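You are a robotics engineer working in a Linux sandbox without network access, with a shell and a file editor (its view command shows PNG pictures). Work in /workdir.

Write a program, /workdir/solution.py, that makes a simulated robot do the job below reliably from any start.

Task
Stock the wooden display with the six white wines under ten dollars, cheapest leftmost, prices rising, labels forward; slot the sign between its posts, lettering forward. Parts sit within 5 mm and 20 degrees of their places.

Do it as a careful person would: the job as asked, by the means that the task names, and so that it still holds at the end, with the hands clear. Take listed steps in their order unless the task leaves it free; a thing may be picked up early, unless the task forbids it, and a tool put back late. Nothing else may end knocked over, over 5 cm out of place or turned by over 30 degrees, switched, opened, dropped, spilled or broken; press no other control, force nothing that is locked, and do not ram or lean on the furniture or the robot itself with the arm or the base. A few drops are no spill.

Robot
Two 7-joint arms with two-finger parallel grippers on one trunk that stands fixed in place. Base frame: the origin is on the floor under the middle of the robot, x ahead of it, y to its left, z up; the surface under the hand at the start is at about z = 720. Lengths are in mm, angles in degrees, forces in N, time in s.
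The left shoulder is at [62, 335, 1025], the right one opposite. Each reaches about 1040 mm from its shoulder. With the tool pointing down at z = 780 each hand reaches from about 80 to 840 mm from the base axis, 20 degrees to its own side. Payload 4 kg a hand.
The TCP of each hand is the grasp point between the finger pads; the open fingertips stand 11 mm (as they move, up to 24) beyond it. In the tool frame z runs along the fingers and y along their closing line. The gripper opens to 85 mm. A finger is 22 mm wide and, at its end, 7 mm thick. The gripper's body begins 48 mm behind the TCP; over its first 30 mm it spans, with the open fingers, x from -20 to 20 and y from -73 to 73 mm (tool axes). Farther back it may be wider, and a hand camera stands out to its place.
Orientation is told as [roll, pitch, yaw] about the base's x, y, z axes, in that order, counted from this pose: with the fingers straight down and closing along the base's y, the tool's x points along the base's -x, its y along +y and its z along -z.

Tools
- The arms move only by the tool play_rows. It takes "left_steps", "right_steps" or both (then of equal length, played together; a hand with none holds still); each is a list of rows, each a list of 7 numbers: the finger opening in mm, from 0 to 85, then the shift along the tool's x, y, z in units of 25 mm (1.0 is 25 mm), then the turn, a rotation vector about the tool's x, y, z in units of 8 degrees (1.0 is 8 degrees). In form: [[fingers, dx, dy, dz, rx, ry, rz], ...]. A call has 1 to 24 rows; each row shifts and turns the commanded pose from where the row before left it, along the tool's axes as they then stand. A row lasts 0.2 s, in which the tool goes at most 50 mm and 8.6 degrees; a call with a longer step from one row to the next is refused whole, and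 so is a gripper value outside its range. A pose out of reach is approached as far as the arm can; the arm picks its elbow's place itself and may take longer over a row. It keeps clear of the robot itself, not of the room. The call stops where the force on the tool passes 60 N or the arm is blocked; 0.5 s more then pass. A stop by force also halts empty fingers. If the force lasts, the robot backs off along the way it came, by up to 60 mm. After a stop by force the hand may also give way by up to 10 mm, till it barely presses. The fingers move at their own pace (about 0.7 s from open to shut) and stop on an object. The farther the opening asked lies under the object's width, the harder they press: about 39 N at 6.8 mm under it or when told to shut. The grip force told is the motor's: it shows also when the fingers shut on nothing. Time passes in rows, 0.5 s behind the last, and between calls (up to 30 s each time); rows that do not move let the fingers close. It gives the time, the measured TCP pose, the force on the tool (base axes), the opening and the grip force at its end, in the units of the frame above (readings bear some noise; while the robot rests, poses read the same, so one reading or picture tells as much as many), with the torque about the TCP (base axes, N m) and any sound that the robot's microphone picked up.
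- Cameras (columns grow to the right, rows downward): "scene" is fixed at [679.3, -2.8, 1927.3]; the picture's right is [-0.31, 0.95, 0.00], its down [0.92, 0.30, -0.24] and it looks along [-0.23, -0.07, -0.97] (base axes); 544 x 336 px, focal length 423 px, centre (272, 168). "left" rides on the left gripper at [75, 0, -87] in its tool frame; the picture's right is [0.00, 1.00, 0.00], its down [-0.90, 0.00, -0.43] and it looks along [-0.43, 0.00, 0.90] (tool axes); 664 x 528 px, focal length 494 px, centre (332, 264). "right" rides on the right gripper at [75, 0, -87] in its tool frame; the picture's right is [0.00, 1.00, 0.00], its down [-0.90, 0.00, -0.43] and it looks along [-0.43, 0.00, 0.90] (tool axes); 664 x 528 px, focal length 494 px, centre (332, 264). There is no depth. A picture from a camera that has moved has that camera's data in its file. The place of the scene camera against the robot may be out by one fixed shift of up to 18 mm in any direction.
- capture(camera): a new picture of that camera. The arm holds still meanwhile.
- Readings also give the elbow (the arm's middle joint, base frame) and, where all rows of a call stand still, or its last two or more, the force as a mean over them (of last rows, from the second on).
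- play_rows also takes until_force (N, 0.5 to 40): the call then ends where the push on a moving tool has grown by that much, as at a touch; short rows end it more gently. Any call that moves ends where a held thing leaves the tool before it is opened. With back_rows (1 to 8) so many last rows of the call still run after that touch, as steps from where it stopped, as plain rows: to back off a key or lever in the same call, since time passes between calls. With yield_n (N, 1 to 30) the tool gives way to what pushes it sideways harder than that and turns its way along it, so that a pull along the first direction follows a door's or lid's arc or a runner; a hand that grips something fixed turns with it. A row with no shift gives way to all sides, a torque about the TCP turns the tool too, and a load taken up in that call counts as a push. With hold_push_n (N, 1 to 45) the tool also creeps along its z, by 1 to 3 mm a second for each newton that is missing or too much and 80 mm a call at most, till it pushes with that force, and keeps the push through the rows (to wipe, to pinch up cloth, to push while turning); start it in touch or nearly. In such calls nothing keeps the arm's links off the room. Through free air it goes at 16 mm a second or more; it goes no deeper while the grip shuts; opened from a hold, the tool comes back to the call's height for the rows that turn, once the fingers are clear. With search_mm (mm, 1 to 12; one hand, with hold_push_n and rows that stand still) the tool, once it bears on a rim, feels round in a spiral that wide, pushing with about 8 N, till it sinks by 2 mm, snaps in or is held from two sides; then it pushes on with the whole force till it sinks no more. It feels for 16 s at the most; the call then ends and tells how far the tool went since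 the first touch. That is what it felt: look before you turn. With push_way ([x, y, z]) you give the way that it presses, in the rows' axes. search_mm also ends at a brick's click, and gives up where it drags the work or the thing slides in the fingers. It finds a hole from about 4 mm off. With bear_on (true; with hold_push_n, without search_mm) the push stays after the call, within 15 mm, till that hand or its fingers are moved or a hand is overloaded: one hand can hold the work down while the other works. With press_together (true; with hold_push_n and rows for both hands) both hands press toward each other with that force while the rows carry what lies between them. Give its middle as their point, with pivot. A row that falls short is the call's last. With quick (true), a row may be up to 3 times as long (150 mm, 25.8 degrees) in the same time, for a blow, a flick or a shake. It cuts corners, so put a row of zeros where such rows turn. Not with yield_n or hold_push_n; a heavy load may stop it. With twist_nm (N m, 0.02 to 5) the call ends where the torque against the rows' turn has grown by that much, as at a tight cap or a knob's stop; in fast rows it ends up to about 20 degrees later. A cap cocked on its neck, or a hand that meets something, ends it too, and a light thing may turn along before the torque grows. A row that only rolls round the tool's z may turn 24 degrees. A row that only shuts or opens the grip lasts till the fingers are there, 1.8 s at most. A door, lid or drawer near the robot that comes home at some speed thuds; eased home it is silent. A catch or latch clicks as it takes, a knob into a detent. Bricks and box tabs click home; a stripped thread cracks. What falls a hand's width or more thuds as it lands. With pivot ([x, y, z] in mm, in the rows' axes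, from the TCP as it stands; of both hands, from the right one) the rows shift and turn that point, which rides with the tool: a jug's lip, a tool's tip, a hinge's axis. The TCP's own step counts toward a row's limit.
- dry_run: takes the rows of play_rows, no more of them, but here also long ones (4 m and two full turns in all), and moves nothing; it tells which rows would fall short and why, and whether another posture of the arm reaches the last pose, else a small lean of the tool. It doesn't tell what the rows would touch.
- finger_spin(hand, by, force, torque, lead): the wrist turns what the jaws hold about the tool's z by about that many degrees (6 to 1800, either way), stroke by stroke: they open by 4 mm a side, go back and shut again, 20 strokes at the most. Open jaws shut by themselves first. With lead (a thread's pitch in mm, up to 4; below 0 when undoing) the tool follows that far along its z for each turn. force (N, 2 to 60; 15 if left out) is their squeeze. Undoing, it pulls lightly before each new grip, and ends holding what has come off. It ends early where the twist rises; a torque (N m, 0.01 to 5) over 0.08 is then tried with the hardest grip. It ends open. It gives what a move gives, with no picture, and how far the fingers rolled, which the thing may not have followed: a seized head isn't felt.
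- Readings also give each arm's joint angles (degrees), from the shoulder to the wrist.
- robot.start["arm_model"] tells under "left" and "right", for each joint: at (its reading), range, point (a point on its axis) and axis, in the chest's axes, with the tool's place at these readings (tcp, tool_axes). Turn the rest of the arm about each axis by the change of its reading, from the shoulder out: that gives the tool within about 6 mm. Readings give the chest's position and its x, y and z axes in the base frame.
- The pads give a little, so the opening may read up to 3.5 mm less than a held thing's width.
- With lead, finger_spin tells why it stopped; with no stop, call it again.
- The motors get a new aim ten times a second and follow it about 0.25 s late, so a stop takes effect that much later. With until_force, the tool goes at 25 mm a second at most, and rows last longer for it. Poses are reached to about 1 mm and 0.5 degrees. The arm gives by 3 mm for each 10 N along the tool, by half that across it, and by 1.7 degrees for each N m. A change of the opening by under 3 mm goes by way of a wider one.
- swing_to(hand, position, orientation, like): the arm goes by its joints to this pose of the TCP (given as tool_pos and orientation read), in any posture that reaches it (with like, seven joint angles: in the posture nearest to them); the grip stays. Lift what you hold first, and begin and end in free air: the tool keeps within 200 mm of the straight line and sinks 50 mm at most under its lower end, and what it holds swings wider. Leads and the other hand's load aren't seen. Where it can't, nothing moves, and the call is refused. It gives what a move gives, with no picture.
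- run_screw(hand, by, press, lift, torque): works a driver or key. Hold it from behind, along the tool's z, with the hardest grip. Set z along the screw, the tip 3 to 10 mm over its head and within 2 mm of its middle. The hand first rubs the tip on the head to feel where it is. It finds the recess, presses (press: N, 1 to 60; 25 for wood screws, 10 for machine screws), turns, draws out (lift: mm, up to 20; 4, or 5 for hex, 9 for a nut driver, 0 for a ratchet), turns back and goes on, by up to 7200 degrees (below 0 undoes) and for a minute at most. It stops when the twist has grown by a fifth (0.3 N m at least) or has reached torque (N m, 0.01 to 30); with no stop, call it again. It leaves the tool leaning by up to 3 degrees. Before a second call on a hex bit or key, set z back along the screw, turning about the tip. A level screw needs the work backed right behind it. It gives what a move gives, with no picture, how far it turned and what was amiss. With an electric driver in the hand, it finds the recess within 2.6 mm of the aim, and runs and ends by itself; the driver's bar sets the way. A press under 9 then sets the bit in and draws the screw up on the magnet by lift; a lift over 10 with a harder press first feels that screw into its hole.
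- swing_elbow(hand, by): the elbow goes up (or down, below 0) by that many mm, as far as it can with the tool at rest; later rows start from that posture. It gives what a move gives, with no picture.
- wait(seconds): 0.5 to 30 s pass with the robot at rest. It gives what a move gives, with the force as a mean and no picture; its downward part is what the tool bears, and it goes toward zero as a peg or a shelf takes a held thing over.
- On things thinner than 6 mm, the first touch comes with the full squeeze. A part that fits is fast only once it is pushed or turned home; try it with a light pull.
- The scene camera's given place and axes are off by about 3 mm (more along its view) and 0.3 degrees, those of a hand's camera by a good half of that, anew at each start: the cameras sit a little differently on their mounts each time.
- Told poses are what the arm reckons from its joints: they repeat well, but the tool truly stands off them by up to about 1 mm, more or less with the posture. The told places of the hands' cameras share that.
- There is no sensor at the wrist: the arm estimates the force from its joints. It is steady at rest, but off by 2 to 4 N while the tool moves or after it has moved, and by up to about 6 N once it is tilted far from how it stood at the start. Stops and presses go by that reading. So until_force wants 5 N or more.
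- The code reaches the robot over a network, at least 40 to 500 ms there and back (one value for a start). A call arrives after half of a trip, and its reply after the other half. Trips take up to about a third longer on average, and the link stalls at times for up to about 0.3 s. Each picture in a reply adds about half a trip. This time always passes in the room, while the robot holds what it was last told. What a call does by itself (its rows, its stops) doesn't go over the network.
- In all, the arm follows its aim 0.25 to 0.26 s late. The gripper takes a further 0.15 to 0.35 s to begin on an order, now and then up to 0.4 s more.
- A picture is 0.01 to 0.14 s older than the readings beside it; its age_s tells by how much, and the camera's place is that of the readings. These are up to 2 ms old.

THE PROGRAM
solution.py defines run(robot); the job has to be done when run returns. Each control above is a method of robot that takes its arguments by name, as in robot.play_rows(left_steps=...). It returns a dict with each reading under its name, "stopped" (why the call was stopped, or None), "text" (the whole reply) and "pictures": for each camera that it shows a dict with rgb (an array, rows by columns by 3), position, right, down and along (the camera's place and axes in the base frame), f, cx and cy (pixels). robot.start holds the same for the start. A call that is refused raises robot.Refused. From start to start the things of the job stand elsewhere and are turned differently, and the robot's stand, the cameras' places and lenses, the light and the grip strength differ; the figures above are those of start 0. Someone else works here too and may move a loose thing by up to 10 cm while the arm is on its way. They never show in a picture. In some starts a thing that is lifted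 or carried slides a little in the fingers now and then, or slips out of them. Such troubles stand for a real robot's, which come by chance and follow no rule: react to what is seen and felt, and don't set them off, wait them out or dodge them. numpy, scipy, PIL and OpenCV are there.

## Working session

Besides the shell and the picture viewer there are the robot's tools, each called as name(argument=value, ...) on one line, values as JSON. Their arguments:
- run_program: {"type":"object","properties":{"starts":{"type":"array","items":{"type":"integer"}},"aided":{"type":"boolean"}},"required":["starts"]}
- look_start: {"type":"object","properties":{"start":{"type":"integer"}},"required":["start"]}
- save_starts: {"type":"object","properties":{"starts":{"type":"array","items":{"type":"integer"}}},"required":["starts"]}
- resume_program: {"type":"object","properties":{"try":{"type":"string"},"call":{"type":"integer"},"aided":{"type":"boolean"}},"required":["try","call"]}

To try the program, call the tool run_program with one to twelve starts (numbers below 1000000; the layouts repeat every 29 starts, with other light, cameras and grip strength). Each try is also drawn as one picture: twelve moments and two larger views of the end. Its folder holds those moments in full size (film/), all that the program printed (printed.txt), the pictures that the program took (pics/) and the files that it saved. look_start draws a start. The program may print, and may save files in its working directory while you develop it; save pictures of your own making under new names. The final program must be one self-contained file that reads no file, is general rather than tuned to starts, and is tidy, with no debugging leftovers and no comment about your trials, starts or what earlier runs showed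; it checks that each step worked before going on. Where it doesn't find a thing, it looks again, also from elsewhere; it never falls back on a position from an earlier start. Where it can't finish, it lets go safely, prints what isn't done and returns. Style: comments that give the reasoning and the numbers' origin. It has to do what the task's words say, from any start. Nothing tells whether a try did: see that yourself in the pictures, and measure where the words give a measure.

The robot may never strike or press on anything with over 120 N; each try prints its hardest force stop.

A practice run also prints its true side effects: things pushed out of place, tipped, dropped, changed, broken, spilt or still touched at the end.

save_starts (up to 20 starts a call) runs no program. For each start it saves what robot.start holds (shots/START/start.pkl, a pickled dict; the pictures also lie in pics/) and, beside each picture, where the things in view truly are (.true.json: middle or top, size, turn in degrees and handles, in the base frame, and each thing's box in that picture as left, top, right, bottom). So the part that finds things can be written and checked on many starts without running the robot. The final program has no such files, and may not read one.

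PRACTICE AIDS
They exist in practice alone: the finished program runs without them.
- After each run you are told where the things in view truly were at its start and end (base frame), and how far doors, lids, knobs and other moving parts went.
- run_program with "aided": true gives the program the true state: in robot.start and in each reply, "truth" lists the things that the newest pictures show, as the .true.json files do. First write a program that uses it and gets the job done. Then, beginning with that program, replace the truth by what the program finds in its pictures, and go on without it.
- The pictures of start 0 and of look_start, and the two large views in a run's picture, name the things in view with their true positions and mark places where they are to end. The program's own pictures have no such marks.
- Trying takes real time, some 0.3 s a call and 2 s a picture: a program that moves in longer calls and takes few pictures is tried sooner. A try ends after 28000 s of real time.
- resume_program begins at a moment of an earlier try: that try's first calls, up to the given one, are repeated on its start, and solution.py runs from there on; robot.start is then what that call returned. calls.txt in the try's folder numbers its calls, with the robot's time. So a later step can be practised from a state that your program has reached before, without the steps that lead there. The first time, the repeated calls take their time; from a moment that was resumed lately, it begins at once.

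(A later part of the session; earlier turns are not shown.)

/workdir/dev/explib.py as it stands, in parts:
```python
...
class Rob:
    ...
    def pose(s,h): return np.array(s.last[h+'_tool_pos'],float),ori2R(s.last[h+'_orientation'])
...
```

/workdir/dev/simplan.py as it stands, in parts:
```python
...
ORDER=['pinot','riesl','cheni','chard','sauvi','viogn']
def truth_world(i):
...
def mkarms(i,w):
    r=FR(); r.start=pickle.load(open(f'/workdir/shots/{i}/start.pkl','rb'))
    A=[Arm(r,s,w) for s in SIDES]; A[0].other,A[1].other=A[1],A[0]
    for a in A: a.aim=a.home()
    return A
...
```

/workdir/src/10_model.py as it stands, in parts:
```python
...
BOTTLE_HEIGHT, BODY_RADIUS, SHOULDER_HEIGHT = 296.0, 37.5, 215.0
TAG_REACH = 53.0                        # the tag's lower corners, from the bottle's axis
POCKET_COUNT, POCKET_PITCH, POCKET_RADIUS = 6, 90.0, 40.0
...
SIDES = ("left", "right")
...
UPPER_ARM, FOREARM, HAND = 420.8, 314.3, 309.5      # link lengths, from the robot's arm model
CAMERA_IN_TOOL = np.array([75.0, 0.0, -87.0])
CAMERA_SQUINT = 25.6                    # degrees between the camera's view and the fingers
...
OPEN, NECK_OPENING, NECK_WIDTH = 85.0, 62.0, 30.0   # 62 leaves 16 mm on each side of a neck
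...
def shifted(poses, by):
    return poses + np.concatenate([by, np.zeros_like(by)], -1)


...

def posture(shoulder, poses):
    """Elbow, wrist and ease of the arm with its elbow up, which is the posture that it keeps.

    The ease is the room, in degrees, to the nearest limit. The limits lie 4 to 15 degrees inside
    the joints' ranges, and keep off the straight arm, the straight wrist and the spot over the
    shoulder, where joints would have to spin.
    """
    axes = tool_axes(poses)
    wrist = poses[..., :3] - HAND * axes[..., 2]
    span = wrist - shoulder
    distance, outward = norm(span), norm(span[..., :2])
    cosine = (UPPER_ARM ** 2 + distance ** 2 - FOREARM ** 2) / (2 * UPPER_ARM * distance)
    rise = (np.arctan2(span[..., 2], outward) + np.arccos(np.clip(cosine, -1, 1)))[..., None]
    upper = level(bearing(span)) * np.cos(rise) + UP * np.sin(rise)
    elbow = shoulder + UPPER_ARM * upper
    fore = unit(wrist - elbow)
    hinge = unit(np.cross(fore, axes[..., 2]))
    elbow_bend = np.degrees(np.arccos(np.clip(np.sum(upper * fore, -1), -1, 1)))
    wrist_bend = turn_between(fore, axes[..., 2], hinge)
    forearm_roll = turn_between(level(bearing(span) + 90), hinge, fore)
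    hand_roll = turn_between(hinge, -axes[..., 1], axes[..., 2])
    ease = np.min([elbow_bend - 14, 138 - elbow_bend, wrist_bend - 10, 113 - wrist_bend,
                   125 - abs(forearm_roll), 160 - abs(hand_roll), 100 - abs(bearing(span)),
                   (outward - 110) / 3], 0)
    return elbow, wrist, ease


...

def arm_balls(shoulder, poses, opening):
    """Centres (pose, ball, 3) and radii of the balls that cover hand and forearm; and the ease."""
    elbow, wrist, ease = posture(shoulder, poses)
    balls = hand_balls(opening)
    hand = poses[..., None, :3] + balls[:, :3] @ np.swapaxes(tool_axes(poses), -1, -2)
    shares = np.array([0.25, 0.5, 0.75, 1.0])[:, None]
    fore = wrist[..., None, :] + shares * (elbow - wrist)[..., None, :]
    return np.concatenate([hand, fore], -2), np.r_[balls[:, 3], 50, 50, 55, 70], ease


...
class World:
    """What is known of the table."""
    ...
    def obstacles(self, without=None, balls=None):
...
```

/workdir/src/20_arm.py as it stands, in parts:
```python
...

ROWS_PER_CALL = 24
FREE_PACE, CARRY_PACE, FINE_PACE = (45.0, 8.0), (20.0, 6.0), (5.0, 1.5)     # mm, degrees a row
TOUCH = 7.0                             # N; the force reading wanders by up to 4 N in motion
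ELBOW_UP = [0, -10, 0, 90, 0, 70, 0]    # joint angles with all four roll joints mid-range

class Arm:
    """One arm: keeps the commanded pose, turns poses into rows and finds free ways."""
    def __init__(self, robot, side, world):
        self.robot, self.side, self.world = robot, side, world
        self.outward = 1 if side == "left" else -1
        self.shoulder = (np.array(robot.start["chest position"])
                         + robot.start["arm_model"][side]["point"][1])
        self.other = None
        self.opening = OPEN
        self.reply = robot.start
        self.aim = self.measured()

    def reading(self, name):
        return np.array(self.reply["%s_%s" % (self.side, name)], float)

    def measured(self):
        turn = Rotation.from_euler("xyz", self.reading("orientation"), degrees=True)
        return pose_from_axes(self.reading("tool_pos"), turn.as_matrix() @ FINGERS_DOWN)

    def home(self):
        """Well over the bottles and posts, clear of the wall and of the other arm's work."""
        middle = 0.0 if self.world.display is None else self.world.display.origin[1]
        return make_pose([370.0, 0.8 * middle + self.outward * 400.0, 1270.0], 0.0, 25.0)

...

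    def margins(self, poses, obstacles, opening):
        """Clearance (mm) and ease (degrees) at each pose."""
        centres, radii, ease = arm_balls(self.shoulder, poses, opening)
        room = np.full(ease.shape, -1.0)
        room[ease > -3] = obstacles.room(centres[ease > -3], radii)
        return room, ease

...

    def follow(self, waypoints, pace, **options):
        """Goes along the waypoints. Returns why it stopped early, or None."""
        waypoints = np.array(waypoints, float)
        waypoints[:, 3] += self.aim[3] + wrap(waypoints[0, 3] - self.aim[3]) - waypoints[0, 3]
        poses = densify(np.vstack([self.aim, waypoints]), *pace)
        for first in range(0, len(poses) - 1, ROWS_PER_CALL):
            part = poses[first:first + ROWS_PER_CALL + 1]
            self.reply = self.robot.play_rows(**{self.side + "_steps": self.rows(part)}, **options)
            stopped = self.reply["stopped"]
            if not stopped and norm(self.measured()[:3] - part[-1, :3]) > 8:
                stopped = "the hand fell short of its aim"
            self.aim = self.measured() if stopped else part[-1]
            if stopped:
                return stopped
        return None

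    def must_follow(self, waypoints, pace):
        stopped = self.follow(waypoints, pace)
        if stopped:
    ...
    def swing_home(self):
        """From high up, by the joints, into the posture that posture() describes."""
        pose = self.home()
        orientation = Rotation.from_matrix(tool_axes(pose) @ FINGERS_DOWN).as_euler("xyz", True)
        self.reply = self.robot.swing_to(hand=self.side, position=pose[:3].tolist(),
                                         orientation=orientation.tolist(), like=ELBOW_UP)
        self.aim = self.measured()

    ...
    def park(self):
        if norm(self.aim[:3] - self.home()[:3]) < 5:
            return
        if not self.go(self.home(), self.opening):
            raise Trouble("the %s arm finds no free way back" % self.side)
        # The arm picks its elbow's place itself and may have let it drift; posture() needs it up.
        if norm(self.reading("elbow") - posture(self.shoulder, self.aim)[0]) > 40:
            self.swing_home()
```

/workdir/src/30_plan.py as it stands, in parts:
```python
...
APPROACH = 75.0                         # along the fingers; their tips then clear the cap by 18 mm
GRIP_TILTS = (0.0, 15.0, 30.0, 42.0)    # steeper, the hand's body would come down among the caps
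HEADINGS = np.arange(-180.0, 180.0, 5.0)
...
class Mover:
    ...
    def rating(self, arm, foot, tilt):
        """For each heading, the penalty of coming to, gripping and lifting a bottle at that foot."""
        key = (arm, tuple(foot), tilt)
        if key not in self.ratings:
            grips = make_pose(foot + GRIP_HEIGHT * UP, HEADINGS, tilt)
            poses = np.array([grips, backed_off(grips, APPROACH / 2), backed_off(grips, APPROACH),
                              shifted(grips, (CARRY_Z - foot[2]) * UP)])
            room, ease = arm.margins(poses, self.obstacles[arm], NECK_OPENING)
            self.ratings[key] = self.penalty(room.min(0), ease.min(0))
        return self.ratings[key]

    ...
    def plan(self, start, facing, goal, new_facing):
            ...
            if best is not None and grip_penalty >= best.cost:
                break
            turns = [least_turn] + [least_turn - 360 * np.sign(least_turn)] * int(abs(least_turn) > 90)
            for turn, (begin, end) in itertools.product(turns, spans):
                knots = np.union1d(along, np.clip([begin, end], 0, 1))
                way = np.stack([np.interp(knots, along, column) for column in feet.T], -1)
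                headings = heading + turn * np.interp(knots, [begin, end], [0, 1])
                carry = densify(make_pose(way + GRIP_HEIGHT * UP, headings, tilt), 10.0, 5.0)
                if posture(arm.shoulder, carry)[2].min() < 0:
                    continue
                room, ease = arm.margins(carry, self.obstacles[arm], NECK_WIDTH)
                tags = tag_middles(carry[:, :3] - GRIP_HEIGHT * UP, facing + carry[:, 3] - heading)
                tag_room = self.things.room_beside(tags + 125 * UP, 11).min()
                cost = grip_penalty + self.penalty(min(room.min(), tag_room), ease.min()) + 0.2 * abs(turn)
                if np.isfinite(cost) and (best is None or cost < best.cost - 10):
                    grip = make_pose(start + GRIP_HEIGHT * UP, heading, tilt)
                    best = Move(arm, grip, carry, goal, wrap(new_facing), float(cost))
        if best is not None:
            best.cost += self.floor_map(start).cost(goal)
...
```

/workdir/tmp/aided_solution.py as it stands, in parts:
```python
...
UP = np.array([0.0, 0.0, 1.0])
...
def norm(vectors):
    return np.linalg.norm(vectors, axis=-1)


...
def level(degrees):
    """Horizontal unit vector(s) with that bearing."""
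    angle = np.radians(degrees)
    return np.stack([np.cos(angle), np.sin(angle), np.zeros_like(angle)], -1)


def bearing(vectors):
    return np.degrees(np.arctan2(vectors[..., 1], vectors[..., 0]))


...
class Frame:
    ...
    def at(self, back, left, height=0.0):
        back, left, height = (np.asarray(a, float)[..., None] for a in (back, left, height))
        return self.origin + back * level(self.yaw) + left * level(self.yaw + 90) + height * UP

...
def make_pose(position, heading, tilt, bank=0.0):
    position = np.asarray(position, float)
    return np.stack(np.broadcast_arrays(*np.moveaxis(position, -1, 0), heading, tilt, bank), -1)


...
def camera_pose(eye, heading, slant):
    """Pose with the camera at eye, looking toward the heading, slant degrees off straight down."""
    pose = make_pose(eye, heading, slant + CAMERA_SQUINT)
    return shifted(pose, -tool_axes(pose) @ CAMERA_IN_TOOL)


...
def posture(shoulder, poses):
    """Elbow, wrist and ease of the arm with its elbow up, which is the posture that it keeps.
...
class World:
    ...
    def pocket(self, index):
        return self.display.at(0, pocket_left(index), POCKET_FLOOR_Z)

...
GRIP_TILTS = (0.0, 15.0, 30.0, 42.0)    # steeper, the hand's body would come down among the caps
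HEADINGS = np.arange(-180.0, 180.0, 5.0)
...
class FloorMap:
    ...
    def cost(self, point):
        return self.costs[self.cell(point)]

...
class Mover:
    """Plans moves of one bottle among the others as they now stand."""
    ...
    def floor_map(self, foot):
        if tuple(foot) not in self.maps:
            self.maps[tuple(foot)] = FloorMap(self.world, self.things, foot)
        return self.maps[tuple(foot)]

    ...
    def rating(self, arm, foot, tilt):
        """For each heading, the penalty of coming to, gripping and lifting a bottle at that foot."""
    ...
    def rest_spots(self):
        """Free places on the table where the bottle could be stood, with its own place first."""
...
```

```bash
cd /workdir; cat > tmp/torq.py <<'EOF'
import sys,re,glob
sys.argv=['x']
exec(open('dev/simplan.py').read().split("if __name__")[0])
def torque(sh,poses,load=12.7):
    el,wr,_=posture(sh,poses); b=level(bearing(wr-sh))
    e,w,t=[np.sum((p-sh)*b,-1)/1000 for p in (el,wr,poses[...,:3])]
    m=1.1636*(0.238+0.777)*e+0.93*(e+(w-e)*0.24)+0.678*(e+(w-e)*0.866)+0.678*(w+(t-w)*0.145)+0.5*(w+(t-w)*0.435)+1.0*(w+(t-w)*0.71)
    return 9.81*m+load*t
SH={'left':np.array([62,335,1025.]),'right':np.array([62,-335,1025.])}
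for f in sorted(glob.glob('runs/008_*/printed.txt')):
    seen=set()
    for l in open(f):
        m=re.match(r'(\w+) (left|right) \[(.*?)\] -> \[(.*?)\]',l)
        if m and l not in seen:
            seen.add(l); a=np.array(m[3].split(),float); b=np.array(m[4].split(),float)
            ta,tb=torque(SH[m[2]],a),torque(SH[m[2]],b)
            if max(ta,tb)>31: print(f[5:15],l.strip(),round(ta,1),round(tb,1))
for i in range(20):
    w=truth_world(i); out=[]
    for n in ORDER:
        b=w.names[n]; best=[]
        for s in SH:
            P=make_pose(b.foot+263*UP,HEADINGS,42.); ok=posture(SH[s],P)[2]>0
            best.append((norm((b.foot-SH[s])[:2]),torque(SH[s],P)[ok].min() if ok.any() else 99))
        r,t=min(best)
        if r>680: out.append(f"{n} {b.foot[:2].round()} R{r:.0f} T{t:.1f}")
    print(i,w.display.origin[:2],out)
EOF
python tmp/torq.py
```

```text
008_start0 riesl left [705. -93. 983. -65.  30.   0.] -> [ 470.  345. 1035.   69.   30.    0.] 36.3 17.7
008_start1 chard left [449.  24. 983.  20.  15.   0.] -> [ 575.  -80. 1035.  -46.   15.    0.] 23.4 31.4
008_start1 riesl right [ 686. -431.  983.  -75.   15.    0.] -> [ 575.  100. 1035.   75.   15.    0.] 31.6 32.7
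008_start1 sauvi left [679. 347. 983.  60.   0.   0.] -> [ 425.  205. 1035.  -20.    0.    0.] 31.8 17.9
008_start1 sauvi right [425. 205. 983. 105.  15.   0.] -> [ 575. -170. 1035.  -76.   15.    0.] 31.9 27.3
008_start2 sauvi left [ 498.  293.  983. -125.   30.    0.] -> [ 525. -170. 1035.    5.   30.    0.] 24.6 32.5
008_start3 sauvi left [776. 289. 983.  20.  30.   0.] -> [ 525. -120. 1035.  -74.   30.    0.] 32.7 28.8
008_start3 riesl right [ 408. -296.  983.   90.   30.    0.] -> [ 525.  150. 1035.    0.   30.    0.] 16.3 31.2
008_start4 sauvi right [460. 150. 983. 130.  15.   0.] -> [ 575. -170. 1035.  -77.   15.    0.] 32.0 27.4
008_start4 chard left [724. 321. 983. -65.  30.   0.] -> [ 575.  -80. 1035.  -65.   30.    0.] 32.3 29.3
008_start4 cheni right [ 562. -477.  983.  105.   15.    0.] -> [ 575.   10. 1035.  -40.   15.    0.] 27.7 31.1
008_start4 riesl right [ 793. -405.  983.  -30.   30.    0.] -> [ 515. -380. 1035.   21.   30.    0.] 33.8 17.2
008_start4 riesl right [ 514. -378.  983. -100.   15.    0.] -> [ 575.  100. 1035.   76.   15.    0.] 22.6 32.7
008_start5 chard left [490. -58. 983.  20.  30.   0.] -> [ 625. -130. 1035.  -82.   30.    0.] 27.6 34.4
0 [575.  15.] ['riesl [705. -93.] R687 T29.1']
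1 [575. -35.] []
2 [525. -35.] []
3 [525.  15.] ['sauvi [776. 289.] R715 T30.7']
4 [575. -35.] ['riesl [ 793. -405.] R735 T31.8']
5 [625. -85.] ['riesl [ 789. -508.] R748 T32.5']
6 [575. -85.] ['cheni [ 740. -238.] R685 T29.0', 'sauvi [740. 271.] R681 T28.8']
7 [525. -35.] ['sauvi [749. 288.] R688 T29.2']
8 [525.  65.] []
9 [525.  65.] []
10 [575.  65.] ['sauvi [760. 370.] R699 T29.8']
11 [575.  65.] ['cheni [ 799. -336.] R737 T31.9']
12 [575. -35.] []
13 [525. -35.] []
14 [525. 165.] []
15 [575. -35.] []
16 [575. -35.] ['sauvi [836. 244.] R779 T34.3']
17 [575. -35.] ['sauvi [784. 423.] R727 T31.4']
18 [525.  65.] []
19 [575.  65.] ['cheni [ 755. -397.] R696 T29.6']
```

```bash
cd /workdir; cat > dev/t_elbow.py <<'EOF'

def run(robot):
    import pickle
    w=World()
    A=[Arm(robot,s,w) for s in SIDES]; A[0].other,A[1].other=A[1],A[0]
    for a in A: a.follow([shifted(a.aim,(1230-a.aim[2])*UP)],FREE_PACE)
    for a in A: a.swing_home()
    a=A[1]; log=[]
    def rep(tag):
        e=a.reading('elbow'); m=posture(a.shoulder,a.aim)
        log.append((tag,a.aim.copy(),a.reading('joint angles'),e))
        print(tag,a.reply['time_s'],a.aim.round(),a.reading('joint angles').round(),(e-m[0]).round(),round(float(m[2])),a.reply['stopped'] or '')
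    rep('home')
    goals=[[500,-300,1170,-90,30,0],[575,-100,1170,60,30,0],[400,-300,1170,120,15,0],[575,-100,1170,-60,15,0],[350,-350,1170,-140,0,0],a.home()]
    for g in goals:
        P=np.linspace(a.aim,g,4)[1:]
        for p in P: a.follow([p],FREE_PACE); rep('mv')
        a.reply=robot.wait(seconds=2); rep('wait')
        if g in goals[:5:2] if isinstance(g,list) else True:
            a.reply=robot.swing_elbow(hand='right',by=100); rep('swing'); print((a.measured()-a.aim).round(1), a.reply['text'][:150].replace('\n',' | '))
    pickle.dump((robot.start['arm_model'],log),open('log.pkl','wb'))
EOF
cat src/10_model.py src/20_arm.py dev/t_elbow.py > solution.py
```

```text
(no output)
```

run_program(starts=[0], aided=true)

```text
start 0: the program ran to its end; ended at 71 s after 32 calls; force stops 0; side effects: none; picture: runs/010_start0/film.png
truly, at the start (base frame, mm): pinot gris bottle middle [494.0, 363.0, 868.0], turned -147.0 degrees; riesling bottle middle [707.0, -99.0, 868.0], turned 16.0 degrees; chenin blanc bottle middle [569.0, -493.0, 868.0], turned -171.0 degrees; chardonnay bottle middle [317.0, 275.0, 868.0], turned 80.0 degrees; sauvignon blanc bottle middle [484.0, 207.0, 868.0], turned 156.0 degrees; viognier bottle middle [472.0, -365.0, 868.0], turned 46.0 degrees; chalkboard sign middle [365.0, 15.0, 773.0], turned -90.0 degrees; muscadet bottle middle [339.0, -233.0, 868.0], turned -114.0 degrees; merlot bottle middle [339.0, 393.0, 868.0], turned -76.0 degrees; gamay bottle middle [340.0, -491.0, 868.0], turned -130.0 degrees
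truly, at the end (base frame, mm): pinot gris bottle middle [494.0, 363.0, 868.0], turned -147.0 degrees; riesling bottle middle [707.0, -99.0, 868.0], turned 16.0 degrees; chenin blanc bottle middle [569.0, -493.0, 868.0], turned -171.0 degrees; chardonnay bottle middle [317.0, 275.0, 868.0], turned 80.0 degrees; sauvignon blanc bottle middle [484.0, 207.0, 868.0], turned 156.0 degrees; viognier bottle middle [472.0, -365.0, 868.0], turned 46.0 degrees; chalkboard sign middle [365.0, 15.0, 773.0], turned -90.0 degrees; merlot bottle middle [339.0, 393.0, 868.0], turned -76.0 degrees; gamay bottle middle [340.0, -491.0, 868.0], turned -130.0 degrees
118.  -29.] 25 
mv 37.0 [ 458. -233. 1170.  100.   20.    0.] [-42.  28. -73.  69.   8.  95.  74.] [  31. -130.  -32.] 15 
mv 38.2 [ 400. -300. 1170.  120.   15.    0.] [-56.  27. -84.  74.  12. 103.  96.] [  27. -147.  -37.] 9 
wait 40.9 [ 400. -300. 1170.  120.   15.    0.] [-55.  27. -83.  74.  12. 103.  95.] [  28. -147.  -37.] 9 
swing 43.7 [ 400. -300. 1170.  120.   15.    0.] [-25.  11. -25.  74.  -8. 103. 119.] [ -1. -28.  -1.] 9 
[ 0.5 -0.1  0.6 -0.  -0.1 -0.1] time_s: 43.7 | left_tool_pos: [369.9, 400.0, 1270.3] | left_orientation: [-0.2, 24.7, 179.6] | left_ft_force: [0.1, -1.7, -1.0] | left_torque: [0.31, -0.01, 0
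mv 46.2 [ 458. -233. 1170.   60.   15.    0.] [-14.   7. -21.  79. -10.  85.  53.] [  2. -17.   0.] 27 
mv 48.4 [ 517. -167. 1170.    0.   15.    0.] [ 10.  15. -19.  69.  12.  83. -28.] [ 13. -24.  -1.] 30 
mv 50.7 [ 575. -100. 1170.  -60.   15.    0.] [ 31.  40.  -4.  27.  20. 113. -87.] [  1. -10.   8.] -1 
wait 53.3 [ 575. -100. 1170.  -60.   15.    0.] [ 31.  40.  -4.  27.  20. 112. -87.] [  1. -11.   8.] -1 
mv 54.7 [ 500. -183. 1170.  -87.   10.    0.] [  23.   24.   -2.   54.   10.  105. -109.] [ 0. -7.  3.] 7 
mv 56.2 [ 425. -267. 1170. -113.    5.    0.] [  16.   10.    4.   73.    3.  100. -124.] [-3.  0.  1.] 13 
mv 57.6 [ 350. -350. 1170. -140.    0.    0.] [   8.   -3.   12.   87.    0.   96. -136.] [-1. -5. -0.] 17 
wait 60.3 [ 350. -350. 1170. -140.    0.    0.] [   8.   -3.   12.   87.    0.   96. -136.] [-0. -5. -0.] 17 
swing 61.2 [ 350. -350. 1170. -140.    0.    0.] [   8.   -3.   12.   87.    0.   96. -136.] [-0. -5. -0.] 17 
[ 1.1 -1.1 -0.4  0.  -0.2  0. ] time_s: 61.2 | left_tool_pos: [370.1, 400.2, 1270.0] | left_orientation: [-0.2, 24.7, 179.6] | left_ft_force: [0.3, -2.1, -0.5] | left_torque: [0.1, 0.02, 0.3
mv 63.0 [ 357. -367. 1203.  -93.    8.    0.] [ 11.  -1.   9.  80.   9. 102. -93.] [ 0. -2. -1.] 11 
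mv 64.9 [ 363. -383. 1237.  -47.   17.    0.] [ 14.  -8.   9.  81.  14.  96. -48.] [  1. -11.  -1.] 17 
mv 66.8 [ 370. -400. 1270.    0.   25.    0.] [ 22. -17.  26.  83.   5.  88.   6.] [-15. -79.  -6.] 25 
wait 69.4 [ 370. -400. 1270.    0.   25.    0.] [ 22. -17.  26.  83.   5.  88.   5.] [-15. -79.  -6.] 25 
swing 71.2 [ 370. -400. 1270.    0.   25.    0.] [ -7. -14.  10.  82.  -5.  88.  16.] [ -7. -22.  -1.] 25 
[ 0.8 -1.5  0.1  0.2  0.3  0.3] time_s: 71.2 | left_tool_pos: [370.1, 400.1, 1270.0] | left_orientation: [-0.2, 24.7, 179.6] | left_ft_force: [-0.3, -0.6, -0.6] | left_torque: [0.03, 0.05, 0
```

```bash
cd /workdir; cat runs/010_start0/printed.txt | cut -c1-230
```

```text
home 17.6 [ 370. -400. 1270.    0.   25.   -0.] [  7. -15.  17.  82.   0.  88.  10.] [-12. -47.  -3.] 25 
mv 19.1 [ 413. -366. 1236.  -30.   27.   -0.] [ -9. -10. -12.  86.  12.  81. -33.] [-4. 22. -1.] 30 
mv 20.6 [ 457. -333. 1203.  -60.   28.   -0.] [ -2.   6. -26.  79.  31.  92. -82.] [  6. -17.   0.] 22 
mv 22.1 [ 500. -300. 1170.  -90.   30.    0.] [  10.   25.  -22.   61.   36.  109. -114.] [ 19. -36.  -3.] 7 
wait 24.7 [ 500. -300. 1170.  -90.   30.    0.] [  10.   25.  -22.   62.   36.  109. -114.] [ 19. -36.  -3.] 7 
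swing 25.7 [ 500. -300. 1170.  -90.   30.    0.] [  10.   25.  -22.   62.   36.  109. -114.] [ 19. -36.  -3.] 7 
[ 0.4 -0.4  0.4 -0.2 -0.1  0.1] time_s: 25.7 | left_tool_pos: [369.7, 400.0, 1270.4] | left_orientation: [-0.2, 24.7, 179.6] | left_ft_force: [-1.7, -1.9, 0.0] | left_torque: [0.29, -0.07, 0
mv 27.8 [ 525. -233. 1170.  -40.   30.    0.] [  4.  14. -34.  77.  37.  84. -78.] [ 25. -39.  -2.] 33 
mv 29.8 [ 550. -167. 1170.   10.   30.    0.] [-12.  10. -42.  83.  18.  62. -22.] [ 18. -37.  -2.] 50 
mv 31.8 [ 575. -100. 1170.   60.   30.    0.] [-20.  27. -57.  67.   8.  70.  31.] [ 42. -98. -22.] 40 
wait 34.5 [ 575. -100. 1170.   60.   30.    0.] [-20.  27. -57.  68.   8.  70.  31.] [ 41. -98. -21.] 40 
mv 35.7 [ 517. -167. 1170.   80.   25.    0.] [-33.  28. -66.  68.   6.  84.  53.] [  36. -118.  -29.] 25 
mv 37.0 [ 458. -233. 1170.  100.   20.    0.] [-42.  28. -73.  69.   8.  95.  74.] [  31. -130.  -32.] 15 
mv 38.2 [ 400. -300. 1170.  120.   15.    0.] [-56.  27. -84.  74.  12. 103.  96.] [  27. -147.  -37.] 9 
wait 40.9 [ 400. -300. 1170.  120.   15.    0.] [-55.  27. -83.  74.  12. 103.  95.] [  28. -147.  -37.] 9 
swing 43.7 [ 400. -300. 1170.  120.   15.    0.] [-25.  11. -25.  74.  -8. 103. 119.] [ -1. -28.  -1.] 9 
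[ 0.5 -0.1  0.6 -0.  -0.1 -0.1] time_s: 43.7 | left_tool_pos: [369.9, 400.0, 1270.3] | left_orientation: [-0.2, 24.7, 179.6] | left_ft_force: [0.1, -1.7, -1.0] | left_torque: [0.31, -0.01, 0
mv 46.2 [ 458. -233. 1170.   60.   15.    0.] [-14.   7. -21.  79. -10.  85.  53.] [  2. -17.   0.] 27 
mv 48.4 [ 517. -167. 1170.    0.   15.    0.] [ 10.  15. -19.  69.  12.  83. -28.] [ 13. -24.  -1.] 30 
mv 50.7 [ 575. -100. 1170.  -60.   15.    0.] [ 31.  40.  -4.  27.  20. 113. -87.] [  1. -10.   8.] -1 
wait 53.3 [ 575. -100. 1170.  -60.   15.    0.] [ 31.  40.  -4.  27.  20. 112. -87.] [  1. -11.   8.] -1 
mv 54.7 [ 500. -183. 1170.  -87.   10.    0.] [  23.   24.   -2.   54.   10.  105. -109.] [ 0. -7.  3.] 7 
mv 56.2 [ 425. -267. 1170. -113.    5.    0.] [  16.   10.    4.   73.    3.  100. -124.] [-3.  0.  1.] 13 
mv 57.6 [ 350. -350. 1170. -140.    0.    0.] [   8.   -3.   12.   87.    0.   96. -136.] [-1. -5. -0.] 17 
wait 60.3 [ 350. -350. 1170. -140.    0.    0.] [   8.   -3.   12.   87.    0.   96. -136.] [-0. -5. -0.] 17 
swing 61.2 [ 350. -350. 1170. -140.    0.    0.] [   8.   -3.   12.   87.    0.   96. -136.] [-0. -5. -0.] 17 
[ 1.1 -1.1 -0.4  0.  -0.2  0. ] time_s: 61.2 | left_tool_pos: [370.1, 400.2, 1270.0] | left_orientation: [-0.2, 24.7, 179.6] | left_ft_force: [0.3, -2.1, -0.5] | left_torque: [0.1, 0.02, 0.3
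mv 63.0 [ 357. -367. 1203.  -93.    8.    0.] [ 11.  -1.   9.  80.   9. 102. -93.] [ 0. -2. -1.] 11 
mv 64.9 [ 363. -383. 1237.  -47.   17.    0.] [ 14.  -8.   9.  81.  14.  96. -48.] [  1. -11.  -1.] 17 
mv 66.8 [ 370. -400. 1270.    0.   25.    0.] [ 22. -17.  26.  83.   5.  88.   6.] [-15. -79.  -6.] 25 
wait 69.4 [ 370. -400. 1270.    0.   25.    0.] [ 22. -17.  26.  83.   5.  88.   5.] [-15. -79.  -6.] 25 
swing 71.2 [ 370. -400. 1270.    0.   25.    0.] [ -7. -14.  10.  82.  -5.  88.  16.] [ -7. -22.  -1.] 25 
[ 0.8 -1.5  0.1  0.2  0.3  0.3] time_s: 71.2 | left_tool_pos: [370.1, 400.1, 1270.0] | left_orientation: [-0.2, 24.7, 179.6] | left_ft_force: [-0.3, -0.6, -0.6] | left_torque: [0.03, 0.05, 0
```

```bash
cd /workdir; python - <<'EOF'
import re
p='src/10_model.py'; s=open(p).read()
s=s.replace('''def posture(shoulder, poses):
    """Elbow, wrist and ease of the arm with its elbow up, which is the posture that it keeps.

    The ease is the room, in degrees, to the nearest limit. The limits lie 4 to 15 degrees inside
    the joints' ranges, and keep off the straight arm, the straight wrist and the spot over the
    shoulder, where joints would have to spin.
    """''','''def posture(shoulder, poses, load=0.0):
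    """Elbow, wrist and ease of the arm with its elbow up, which is the posture that it is kept in.

    The ease is the room, in degrees, to the nearest limit. The limits lie 4 to 15 degrees inside
    the joints' ranges, and keep off the straight arm, the straight wrist and the spot over the
    shoulder, where joints would have to spin. Spare torque counts 4 degrees for each N m.
    """''')
s=s.replace('''    ease = np.min([elbow_bend - 14, 138 - elbow_bend, wrist_bend - 10, 113 - wrist_bend,
                   125 - abs(forearm_roll), 160 - abs(hand_roll), 100 - abs(bearing(span)),
                   (outward - 110) / 3], 0)''','''    weights = zip((elbow, wrist, poses[..., :3]), ARM_WEIGHTS + [0, 0, load])
    torque = sum(weight * np.sum((place - shoulder) * level(bearing(span)), -1) / 1000
                 for place, weight in weights)
    ease = np.min([elbow_bend - 14, 138 - elbow_bend, wrist_bend - 10, 113 - wrist_bend,
                   125 - abs(forearm_roll), 160 - abs(hand_roll), 100 - abs(bearing(span)),
                   (outward - 110) / 3, 4 * (SHOULDER_TORQUE - torque)], 0)''')
s=s.replace('''CAMERA_IN_TOOL =''','''ARM_WEIGHTS = np.array([19.6, 19.6, 9.8])           # N: such an arm, lumped at elbow, wrist, hand
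SHOULDER_TORQUE = 34.9                  # N m; with these weights the shoulder stalls at 35.4
CAMERA_IN_TOOL =''')
s=s.replace('''def arm_balls(shoulder, poses, opening):
    """Centres (pose, ball, 3) and radii of the balls that cover hand and forearm; and the ease."""
    elbow, wrist, ease = posture(shoulder, poses)''','''def arm_balls(shoulder, poses, opening, load=0.0):
    """Centres (pose, ball, 3) and radii of the balls that cover hand and forearm; and the ease.

    The balls grow toward the elbow, which strays by up to 70 mm between two corrections.
    """
    elbow, wrist, ease = posture(shoulder, poses, load)''')
s=s.replace("np.r_[balls[:, 3], 50, 50, 55, 70]","np.r_[balls[:, 3], 55, 70, 90, 125]")
s=s.replace("TAG_REACH = 53.0 ","BOTTLE_WEIGHT = 12.7                    # N\nTAG_REACH = 53.0 ")
open(p,'w').write(s)
p='src/20_arm.py'; s=open(p).read()
s=s.replace("ROWS_PER_CALL = 24\n","ROWS_PER_CALL = 12                      # half the limit, so that the elbow is checked often\n")
s=s.replace('''    def margins(self, poses, obstacles, opening):
        """Clearance (mm) and ease (degrees) at each pose."""
        centres, radii, ease = arm_balls(self.shoulder, poses, opening)''','''    def margins(self, poses, obstacles, opening, load=0.0):
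        """Clearance (mm) and ease (degrees) at each pose."""
        centres, radii, ease = arm_balls(self.shoulder, poses, opening, load)''')
s=s.replace('''    def follow(self, waypoints, pace, **options):
        """Goes along the waypoints. Returns why it stopped early, or None."""
''','''    def raise_elbow(self):
        """The arm lets its elbow wander sideways; that would bring it to the wall."""
        if norm(self.reading("elbow") - posture(self.shoulder, self.aim)[0]) > 55:
            self.reply = self.robot.swing_elbow(hand=self.side, by=150)

    def follow(self, waypoints, pace, **options):
        """Goes along the waypoints. Returns why it stopped early, or None."""
''')
s=s.replace('''            if stopped:
                return stopped
        return None
''','''            if stopped:
                return stopped
            if pace is not FINE_PACE:
                self.raise_elbow()
        return None
''')
s=s.replace('''        # The arm picks its elbow's place itself and may have let it drift; posture() needs it up.
        if norm(self.reading("elbow") - posture(self.shoulder, self.aim)[0]) > 40:
            self.swing_home()
''','')
open(p,'w').write(s)
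p='src/30_plan.py'; s=open(p).read()
s=s.replace("arm.margins(poses, self.obstacles[arm], NECK_OPENING)","arm.margins(poses, self.obstacles[arm], NECK_OPENING, BOTTLE_WEIGHT)")
s=s.replace("if posture(arm.shoulder, carry)[2].min() < 0:","if posture(arm.shoulder, carry, BOTTLE_WEIGHT)[2].min() < 0:")
s=s.replace("arm.margins(carry, self.obstacles[arm], NECK_WIDTH)","arm.margins(carry, self.obstacles[arm], NECK_WIDTH, BOTTLE_WEIGHT)")
s=s.replace("GRIP_TILTS = (0.0, 15.0, 30.0, 42.0)    # steeper, the hand's body would come down among the caps","GRIP_TILTS = (0.0, 15.0, 30.0, 45.0, 60.0)")
open(p,'w').write(s)
EOF
(python dev/simplan.py 0 1 2 3 4 5 6 7 8 9 > tmp/sp1.txt &  python dev/simplan.py 10 11 12 13 14 15 16 17 18 19 > tmp/sp2.txt; wait); cat tmp/sp1.txt tmp/sp2.txt | sed 's/ c[0-9]*//g'
```

```text
0 10s D5r t0 40>-96 | D4l t30 -140>-26 | D0l t0 -45>12 | D3l t15 120>-50 | D2r t15 -25>56 | S1l t45 -50>54 | D1l t15 -75>75
1 12s D3l t15 20>-46 | D5r t0 -10>-10 | D0l t15 95>-78 | D2r t30 -15>-26 | S1r t15 -60>37 | D1r t15 -75>75 | S4l t0 60>-110 | D4r t15 15>-75
2 10s D5r t30 0>-3 | D1l t15 -35>76 | D3l t15 -60>14 | D0l t0 -25>113 | D2r t15 -150>63 | D4l t30 -130>0
3 7s D2r t15 0>-19 | D4l t30 20>-74 | D0l t0 -95>14 | D5r t30 70>23 | D3l t0 -35>-38 | D1r t30 90>0
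4 12s D5r t0 75>-15 | D4r t30 130>-77 | D0l t0 -60>14 | D2r t15 105>-40 | S1r t45 10>91 | D1r t15 -75>75 | S3l t15 -15>15 | D3l t30 -30>-60
5 8s D3r t15 100>-2 | D5r t0 65>-16 | D0l t0 -90>15 | D2r t15 -115>86 | D4r t15 -20>122 | S1r t45 -25>45 | D1r t30 -30>60
6 11s D5r t30 -30>22 | D1r t30 80>-6 | D3l t30 20>-58 | D0l t15 90>-88 | S2r t15 -20>26 | D2r t15 0>120 | S4l t30 35>-6 | D4r t0 20>110
7 10s D5r t15 -80>90 | D4l t30 35>-66 | D3l t15 100>-79 | D0l t15 75>12 | D2r t0 -60>71 | D1r t15 -170>74
8 9s D0l t30 45>-2 | D3l t0 -25>78 | D2r t30 65>-23 | D5r t0 80>-96 | D4l t15 120>-74 | D1r t30 140>0
9 13s D0l t0 5>-85 | D4l t15 40>16 | D5r t0 -5>-96 | D2r t15 -120>24 | D3l t0 -30>-38 | S1r t15 -40>34 | D1l t30 -60>60
10 20s D4l t30 -55>22 | D3l t0 60>-80 | D0l t30 80>-14 | D1r t30 -125>78 | D5r t0 40>81 | FAIL
11 11s D0l t0 90>-78 | D3l t15 -150>2 | D5r t0 65>-13 | D4l t15 40>-74 | D1r t45 -40>24 | S2r t45 25>-31 | D2r t45 -55>5
12 8s D5r t0 60>-110 | D1l t30 -10>3 | D2r t30 -75>90 | D3l t15 35>-59 | D0l t0 15>97 | D4l t30 -10>-59
13 12s D3l t15 0>15 | D1r t45 55>71 | D5r t0 0>-115 | D0l t0 5>94 | D2r t0 -30>58 | S4l t30 -95>1 | D4r t30 30>-60
14 12s D5r t15 0>78 | D3l t0 -120>30 | D0l t0 0>-82 | D2r t30 -80>58 | D1l t15 -60>76 | S4l t0 -45>-11 | D4l t0 20>110
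15 7s D3l t30 -120>1 | D4l t60 25>13 | D0l t15 30>8 | D5r t0 -30>84 | D1r t15 -55>70 | D2r t30 -80>118
16 9s D0l t0 -105>15 | D3l t15 20>-55 | D2r t30 -65>60 | D1r t15 -35>77 | D5r t0 -35>-11 | S4l t45 -5>55 | D4r t15 105>-75
17 8s D3l t15 100>-16 | D5r t0 65>-13 | D1r t45 70>-12 | D0l t0 20>110 | D2r t15 -5>71 | S4l t45 -5>-86 | D4r t15 15>-75
18 9s D0l t0 20>9 | D3l t0 0>0 | D1r t30 60>44 | D5r t0 -40>-10 | D4l t15 10>-73 | D2r t15 -35>57
19 15s D3l t15 -60>33 | D5r t0 0>-16 | D1r t45 50>70 | D4l t15 -5>-73 | D0l t0 -25>117 | FAIL
```

```bash
cd /workdir; cat > tmp/views.py <<'EOF'
import sys
sys.argv=['x']
exec(open('dev/simplan.py').read().split("if __name__")[0])
V=[(-240,400,1380,0,0),(-40,420,1370,20,8),(70,380,1340,0,25),(60,140,1340,-20,25),(-60,150,1380,-60,8),(-70,40,1330,-15,5),(-230,130,1390,-40,3)]
for i in (5,6,7,14,11,8):
    w=truth_world(i); A=mkarms(i,w); out=[]
    for a in A:
        for b,l,z,h,s in V:
            p=camera_pose(w.display.at(b,l*a.outward,z),h*a.outward,s)
            r,e=a.margins(p[None],a.obstacles(),85); out.append(f'{r[0]:.0f}/{e[0]:.0f}')
    print(i,w.display.origin[:2],' '.join(out))
EOF
python tmp/views.py
```

```text
5 [625. -85.] 50/18 76/39 77/28 105/31 99/29 171/37 50/32 233/22 216/43 174/32 105/31 162/19 171/45 243/25
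6 [575. -85.] 36/0 67/39 73/26 105/29 88/32 161/38 21/31 233/17 229/44 174/31 105/28 162/21 171/45 243/13
7 [525. -35.] -1/-13 115/41 117/25 105/26 120/31 157/40 22/19 230/2 219/43 174/28 105/26 162/25 171/43 243/2
14 [525. 165.] 134/11 127/43 154/38 105/34 162/14 171/42 244/4 233/1 218/32 174/30 105/33 162/38 131/32 168/29
11 [575.  65.] 134/18 127/44 154/29 105/28 162/23 171/45 192/16 228/-1 219/40 174/26 105/28 162/32 171/39 243/31
8 [525.  65.] 134/11 127/44 154/30 105/27 162/22 171/44 -1/-3 -1/-17 215/39 174/25 105/27 162/33 171/38 243/26
```

```bash
cd /workdir; cat > tmp/dbg.py <<'EOF'
import sys
sys.argv=['x']
exec(open('dev/simplan.py').read().split("if __name__")[0])
for i in (10,19):
    w=truth_world(i); A=mkarms(i,w)
    for k,n in enumerate(ORDER):
        b=w.names[n]; print(i,n,b.foot.round(),round(b.facing))
        if k!=2: b.foot=w.pocket(k); b.facing=180.
    b=w.names['cheni']; M=Mover(w,A,b); g=w.pocket(2)
    for a in A:
        for t in GRIP_TILTS:
            print(a.side,t,'pick',HEADINGS[np.isfinite(M.rating(a,b.foot,t))][[0,-1]] if np.isfinite(M.rating(a,b.foot,t)).any() else None,'place',HEADINGS[np.isfinite(M.rating(a,g,t))])
    print(M.floor_map(b.foot).cost(g),len(M.rest_spots()))
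EOF
python tmp/dbg.py
```

```text
10 pinot [344. 588. 720.] -86
10 riesl [ 510. -270.  720.] -23
10 cheni [ 653. -429.  720.] 47
10 chard [462. 339. 720.] -40
10 sauvi [760. 370. 720.] 103
10 viogn [ 346. -314.  720.] 139
left 0.0 pick None place [-180. -175. -170. -165. -160. -155. -150. -145. -140. -135. -130. -125.
 -120. -115. -110. -105. -100.  -95.  -90.  -85.  -80.  -75.  -70.  -65.
  -60.  -55.  -50.  -45.  -40.  -35.  -30.  -25.  -20.  -15.  -10.   -5.
    0.    5.   10.   15.   20.   25.   30.   35.   40.   45.   50.   55.
   60.   65.   70.   75.   80.   85.   90.   95.  100.  105.  110.  115.
  120.  125.  130.  135.]
left 15.0 pick None place [-150. -145. -140. -135. -130. -125. -120. -115. -110. -105. -100.  -95.
  -90.  -85.  -80.  -75.  -70.  -65.  -60.  -55.  -50.  -45.  -40.  -35.
  -30.  -25.  -20.  -15.  -10.   -5.    0.    5.   10.   15.   20.   25.
   30.   35.   40.   45.   50.   55.   60.   65.   70.   75.   80.   85.
   90.   95.  100.]
left 30.0 pick None place [-115. -110. -105.  -75.  -70.  -65.  -60.  -55.  -50.  -45.   -5.    0.
    5.   45.   50.   55.   60.   65.   70.   75.]
left 45.0 pick None place [-5.  0.  5.]
left 60.0 pick None place [-5.  0.  5. 10.]
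right 0.0 pick [-165.  150.] place []
right 15.0 pick [-120.  105.] place [-20. -15. -10.  -5.   0.   5.  10.  15.  20.  25.  30.  35.  40.  45.
  50.  55.  60.  65.  70.  75.  80.  85.  90.  95. 100. 105.]
right 30.0 pick [-105.   90.] place [ -5.   0.   5.  45.  50.  55.  60.  65.  70.  75. 105. 110. 115.]
right 45.0 pick [-100.   85.] place [-5.  0.  5.]
right 60.0 pick [-100.   80.] place [-10.  -5.   0.   5.  10.]
1059.2314654151567 37
19 pinot [390. 574. 720.] 38
19 riesl [ 724. -180.  720.] 160
19 cheni [ 755. -397.  720.] -169
19 chard [436.  39. 720.] 87
19 sauvi [500. 389. 720.] -112
19 viogn [ 562. -410.  720.] -164
left 0.0 pick None place [-180. -175. -170. -165. -160. -155. -150. -145. -140. -135. -130. -125.
 -120. -115. -110. -105. -100.  -95.  -90.  -85.  -80.  -75.  -70.  -65.
  -60.  -55.  -50.  -45.  -40.  -35.  -30.  -25.  -20.  -15.  -10.   -5.
    0.    5.   10.   15.   20.   25.   30.   35.   40.   45.   50.   55.
   60.   65.   70.   75.   80.   85.   90.   95.  100.  105.  110.  115.
  120.  125.  130.  135.]
left 15.0 pick None place [-145. -140. -135. -130. -125. -120. -115. -110. -105. -100.  -95.  -90.
  -85.  -80.  -75.  -70.  -65.  -60.  -55.  -50.  -45.  -40.  -35.  -30.
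  -25.  -20.  -15.  -10.   -5.    0.    5.   10.   15.   20.   25.   30.
   35.   40.   45.   50.   55.   60.   65.   70.   75.   80.   85.   90.
   95.  100.]
left 30.0 pick None place [-115. -110. -105.  -75.  -70.  -65.  -60.  -55.  -50.  -45.   -5.    0.
    5.   45.   50.   55.   60.   65.   70.   75.]
left 45.0 pick None place [-5.  0.  5.]
left 60.0 pick None place [-5.  0.  5. 10.]
right 0.0 pick None place []
right 15.0 pick [-55.  45.] place [-20. -15. -10.  -5.   0.   5.  10.  15.  20.  25.  30.  35.  40.  45.
  50.  55.  60.  65.  70.  75.  80.  85.  90.  95. 100. 105.]
right 30.0 pick [-75.  65.] place [ -5.   0.   5.  45.  50.  55.  60.  65.  70.  75. 105. 110. 115.]
right 45.0 pick [-75.  65.] place [-5.  0.  5.]
right 60.0 pick [-60.  65.] place [-10.  -5.   0.   5.  10.]
999.8036818760378 36
```

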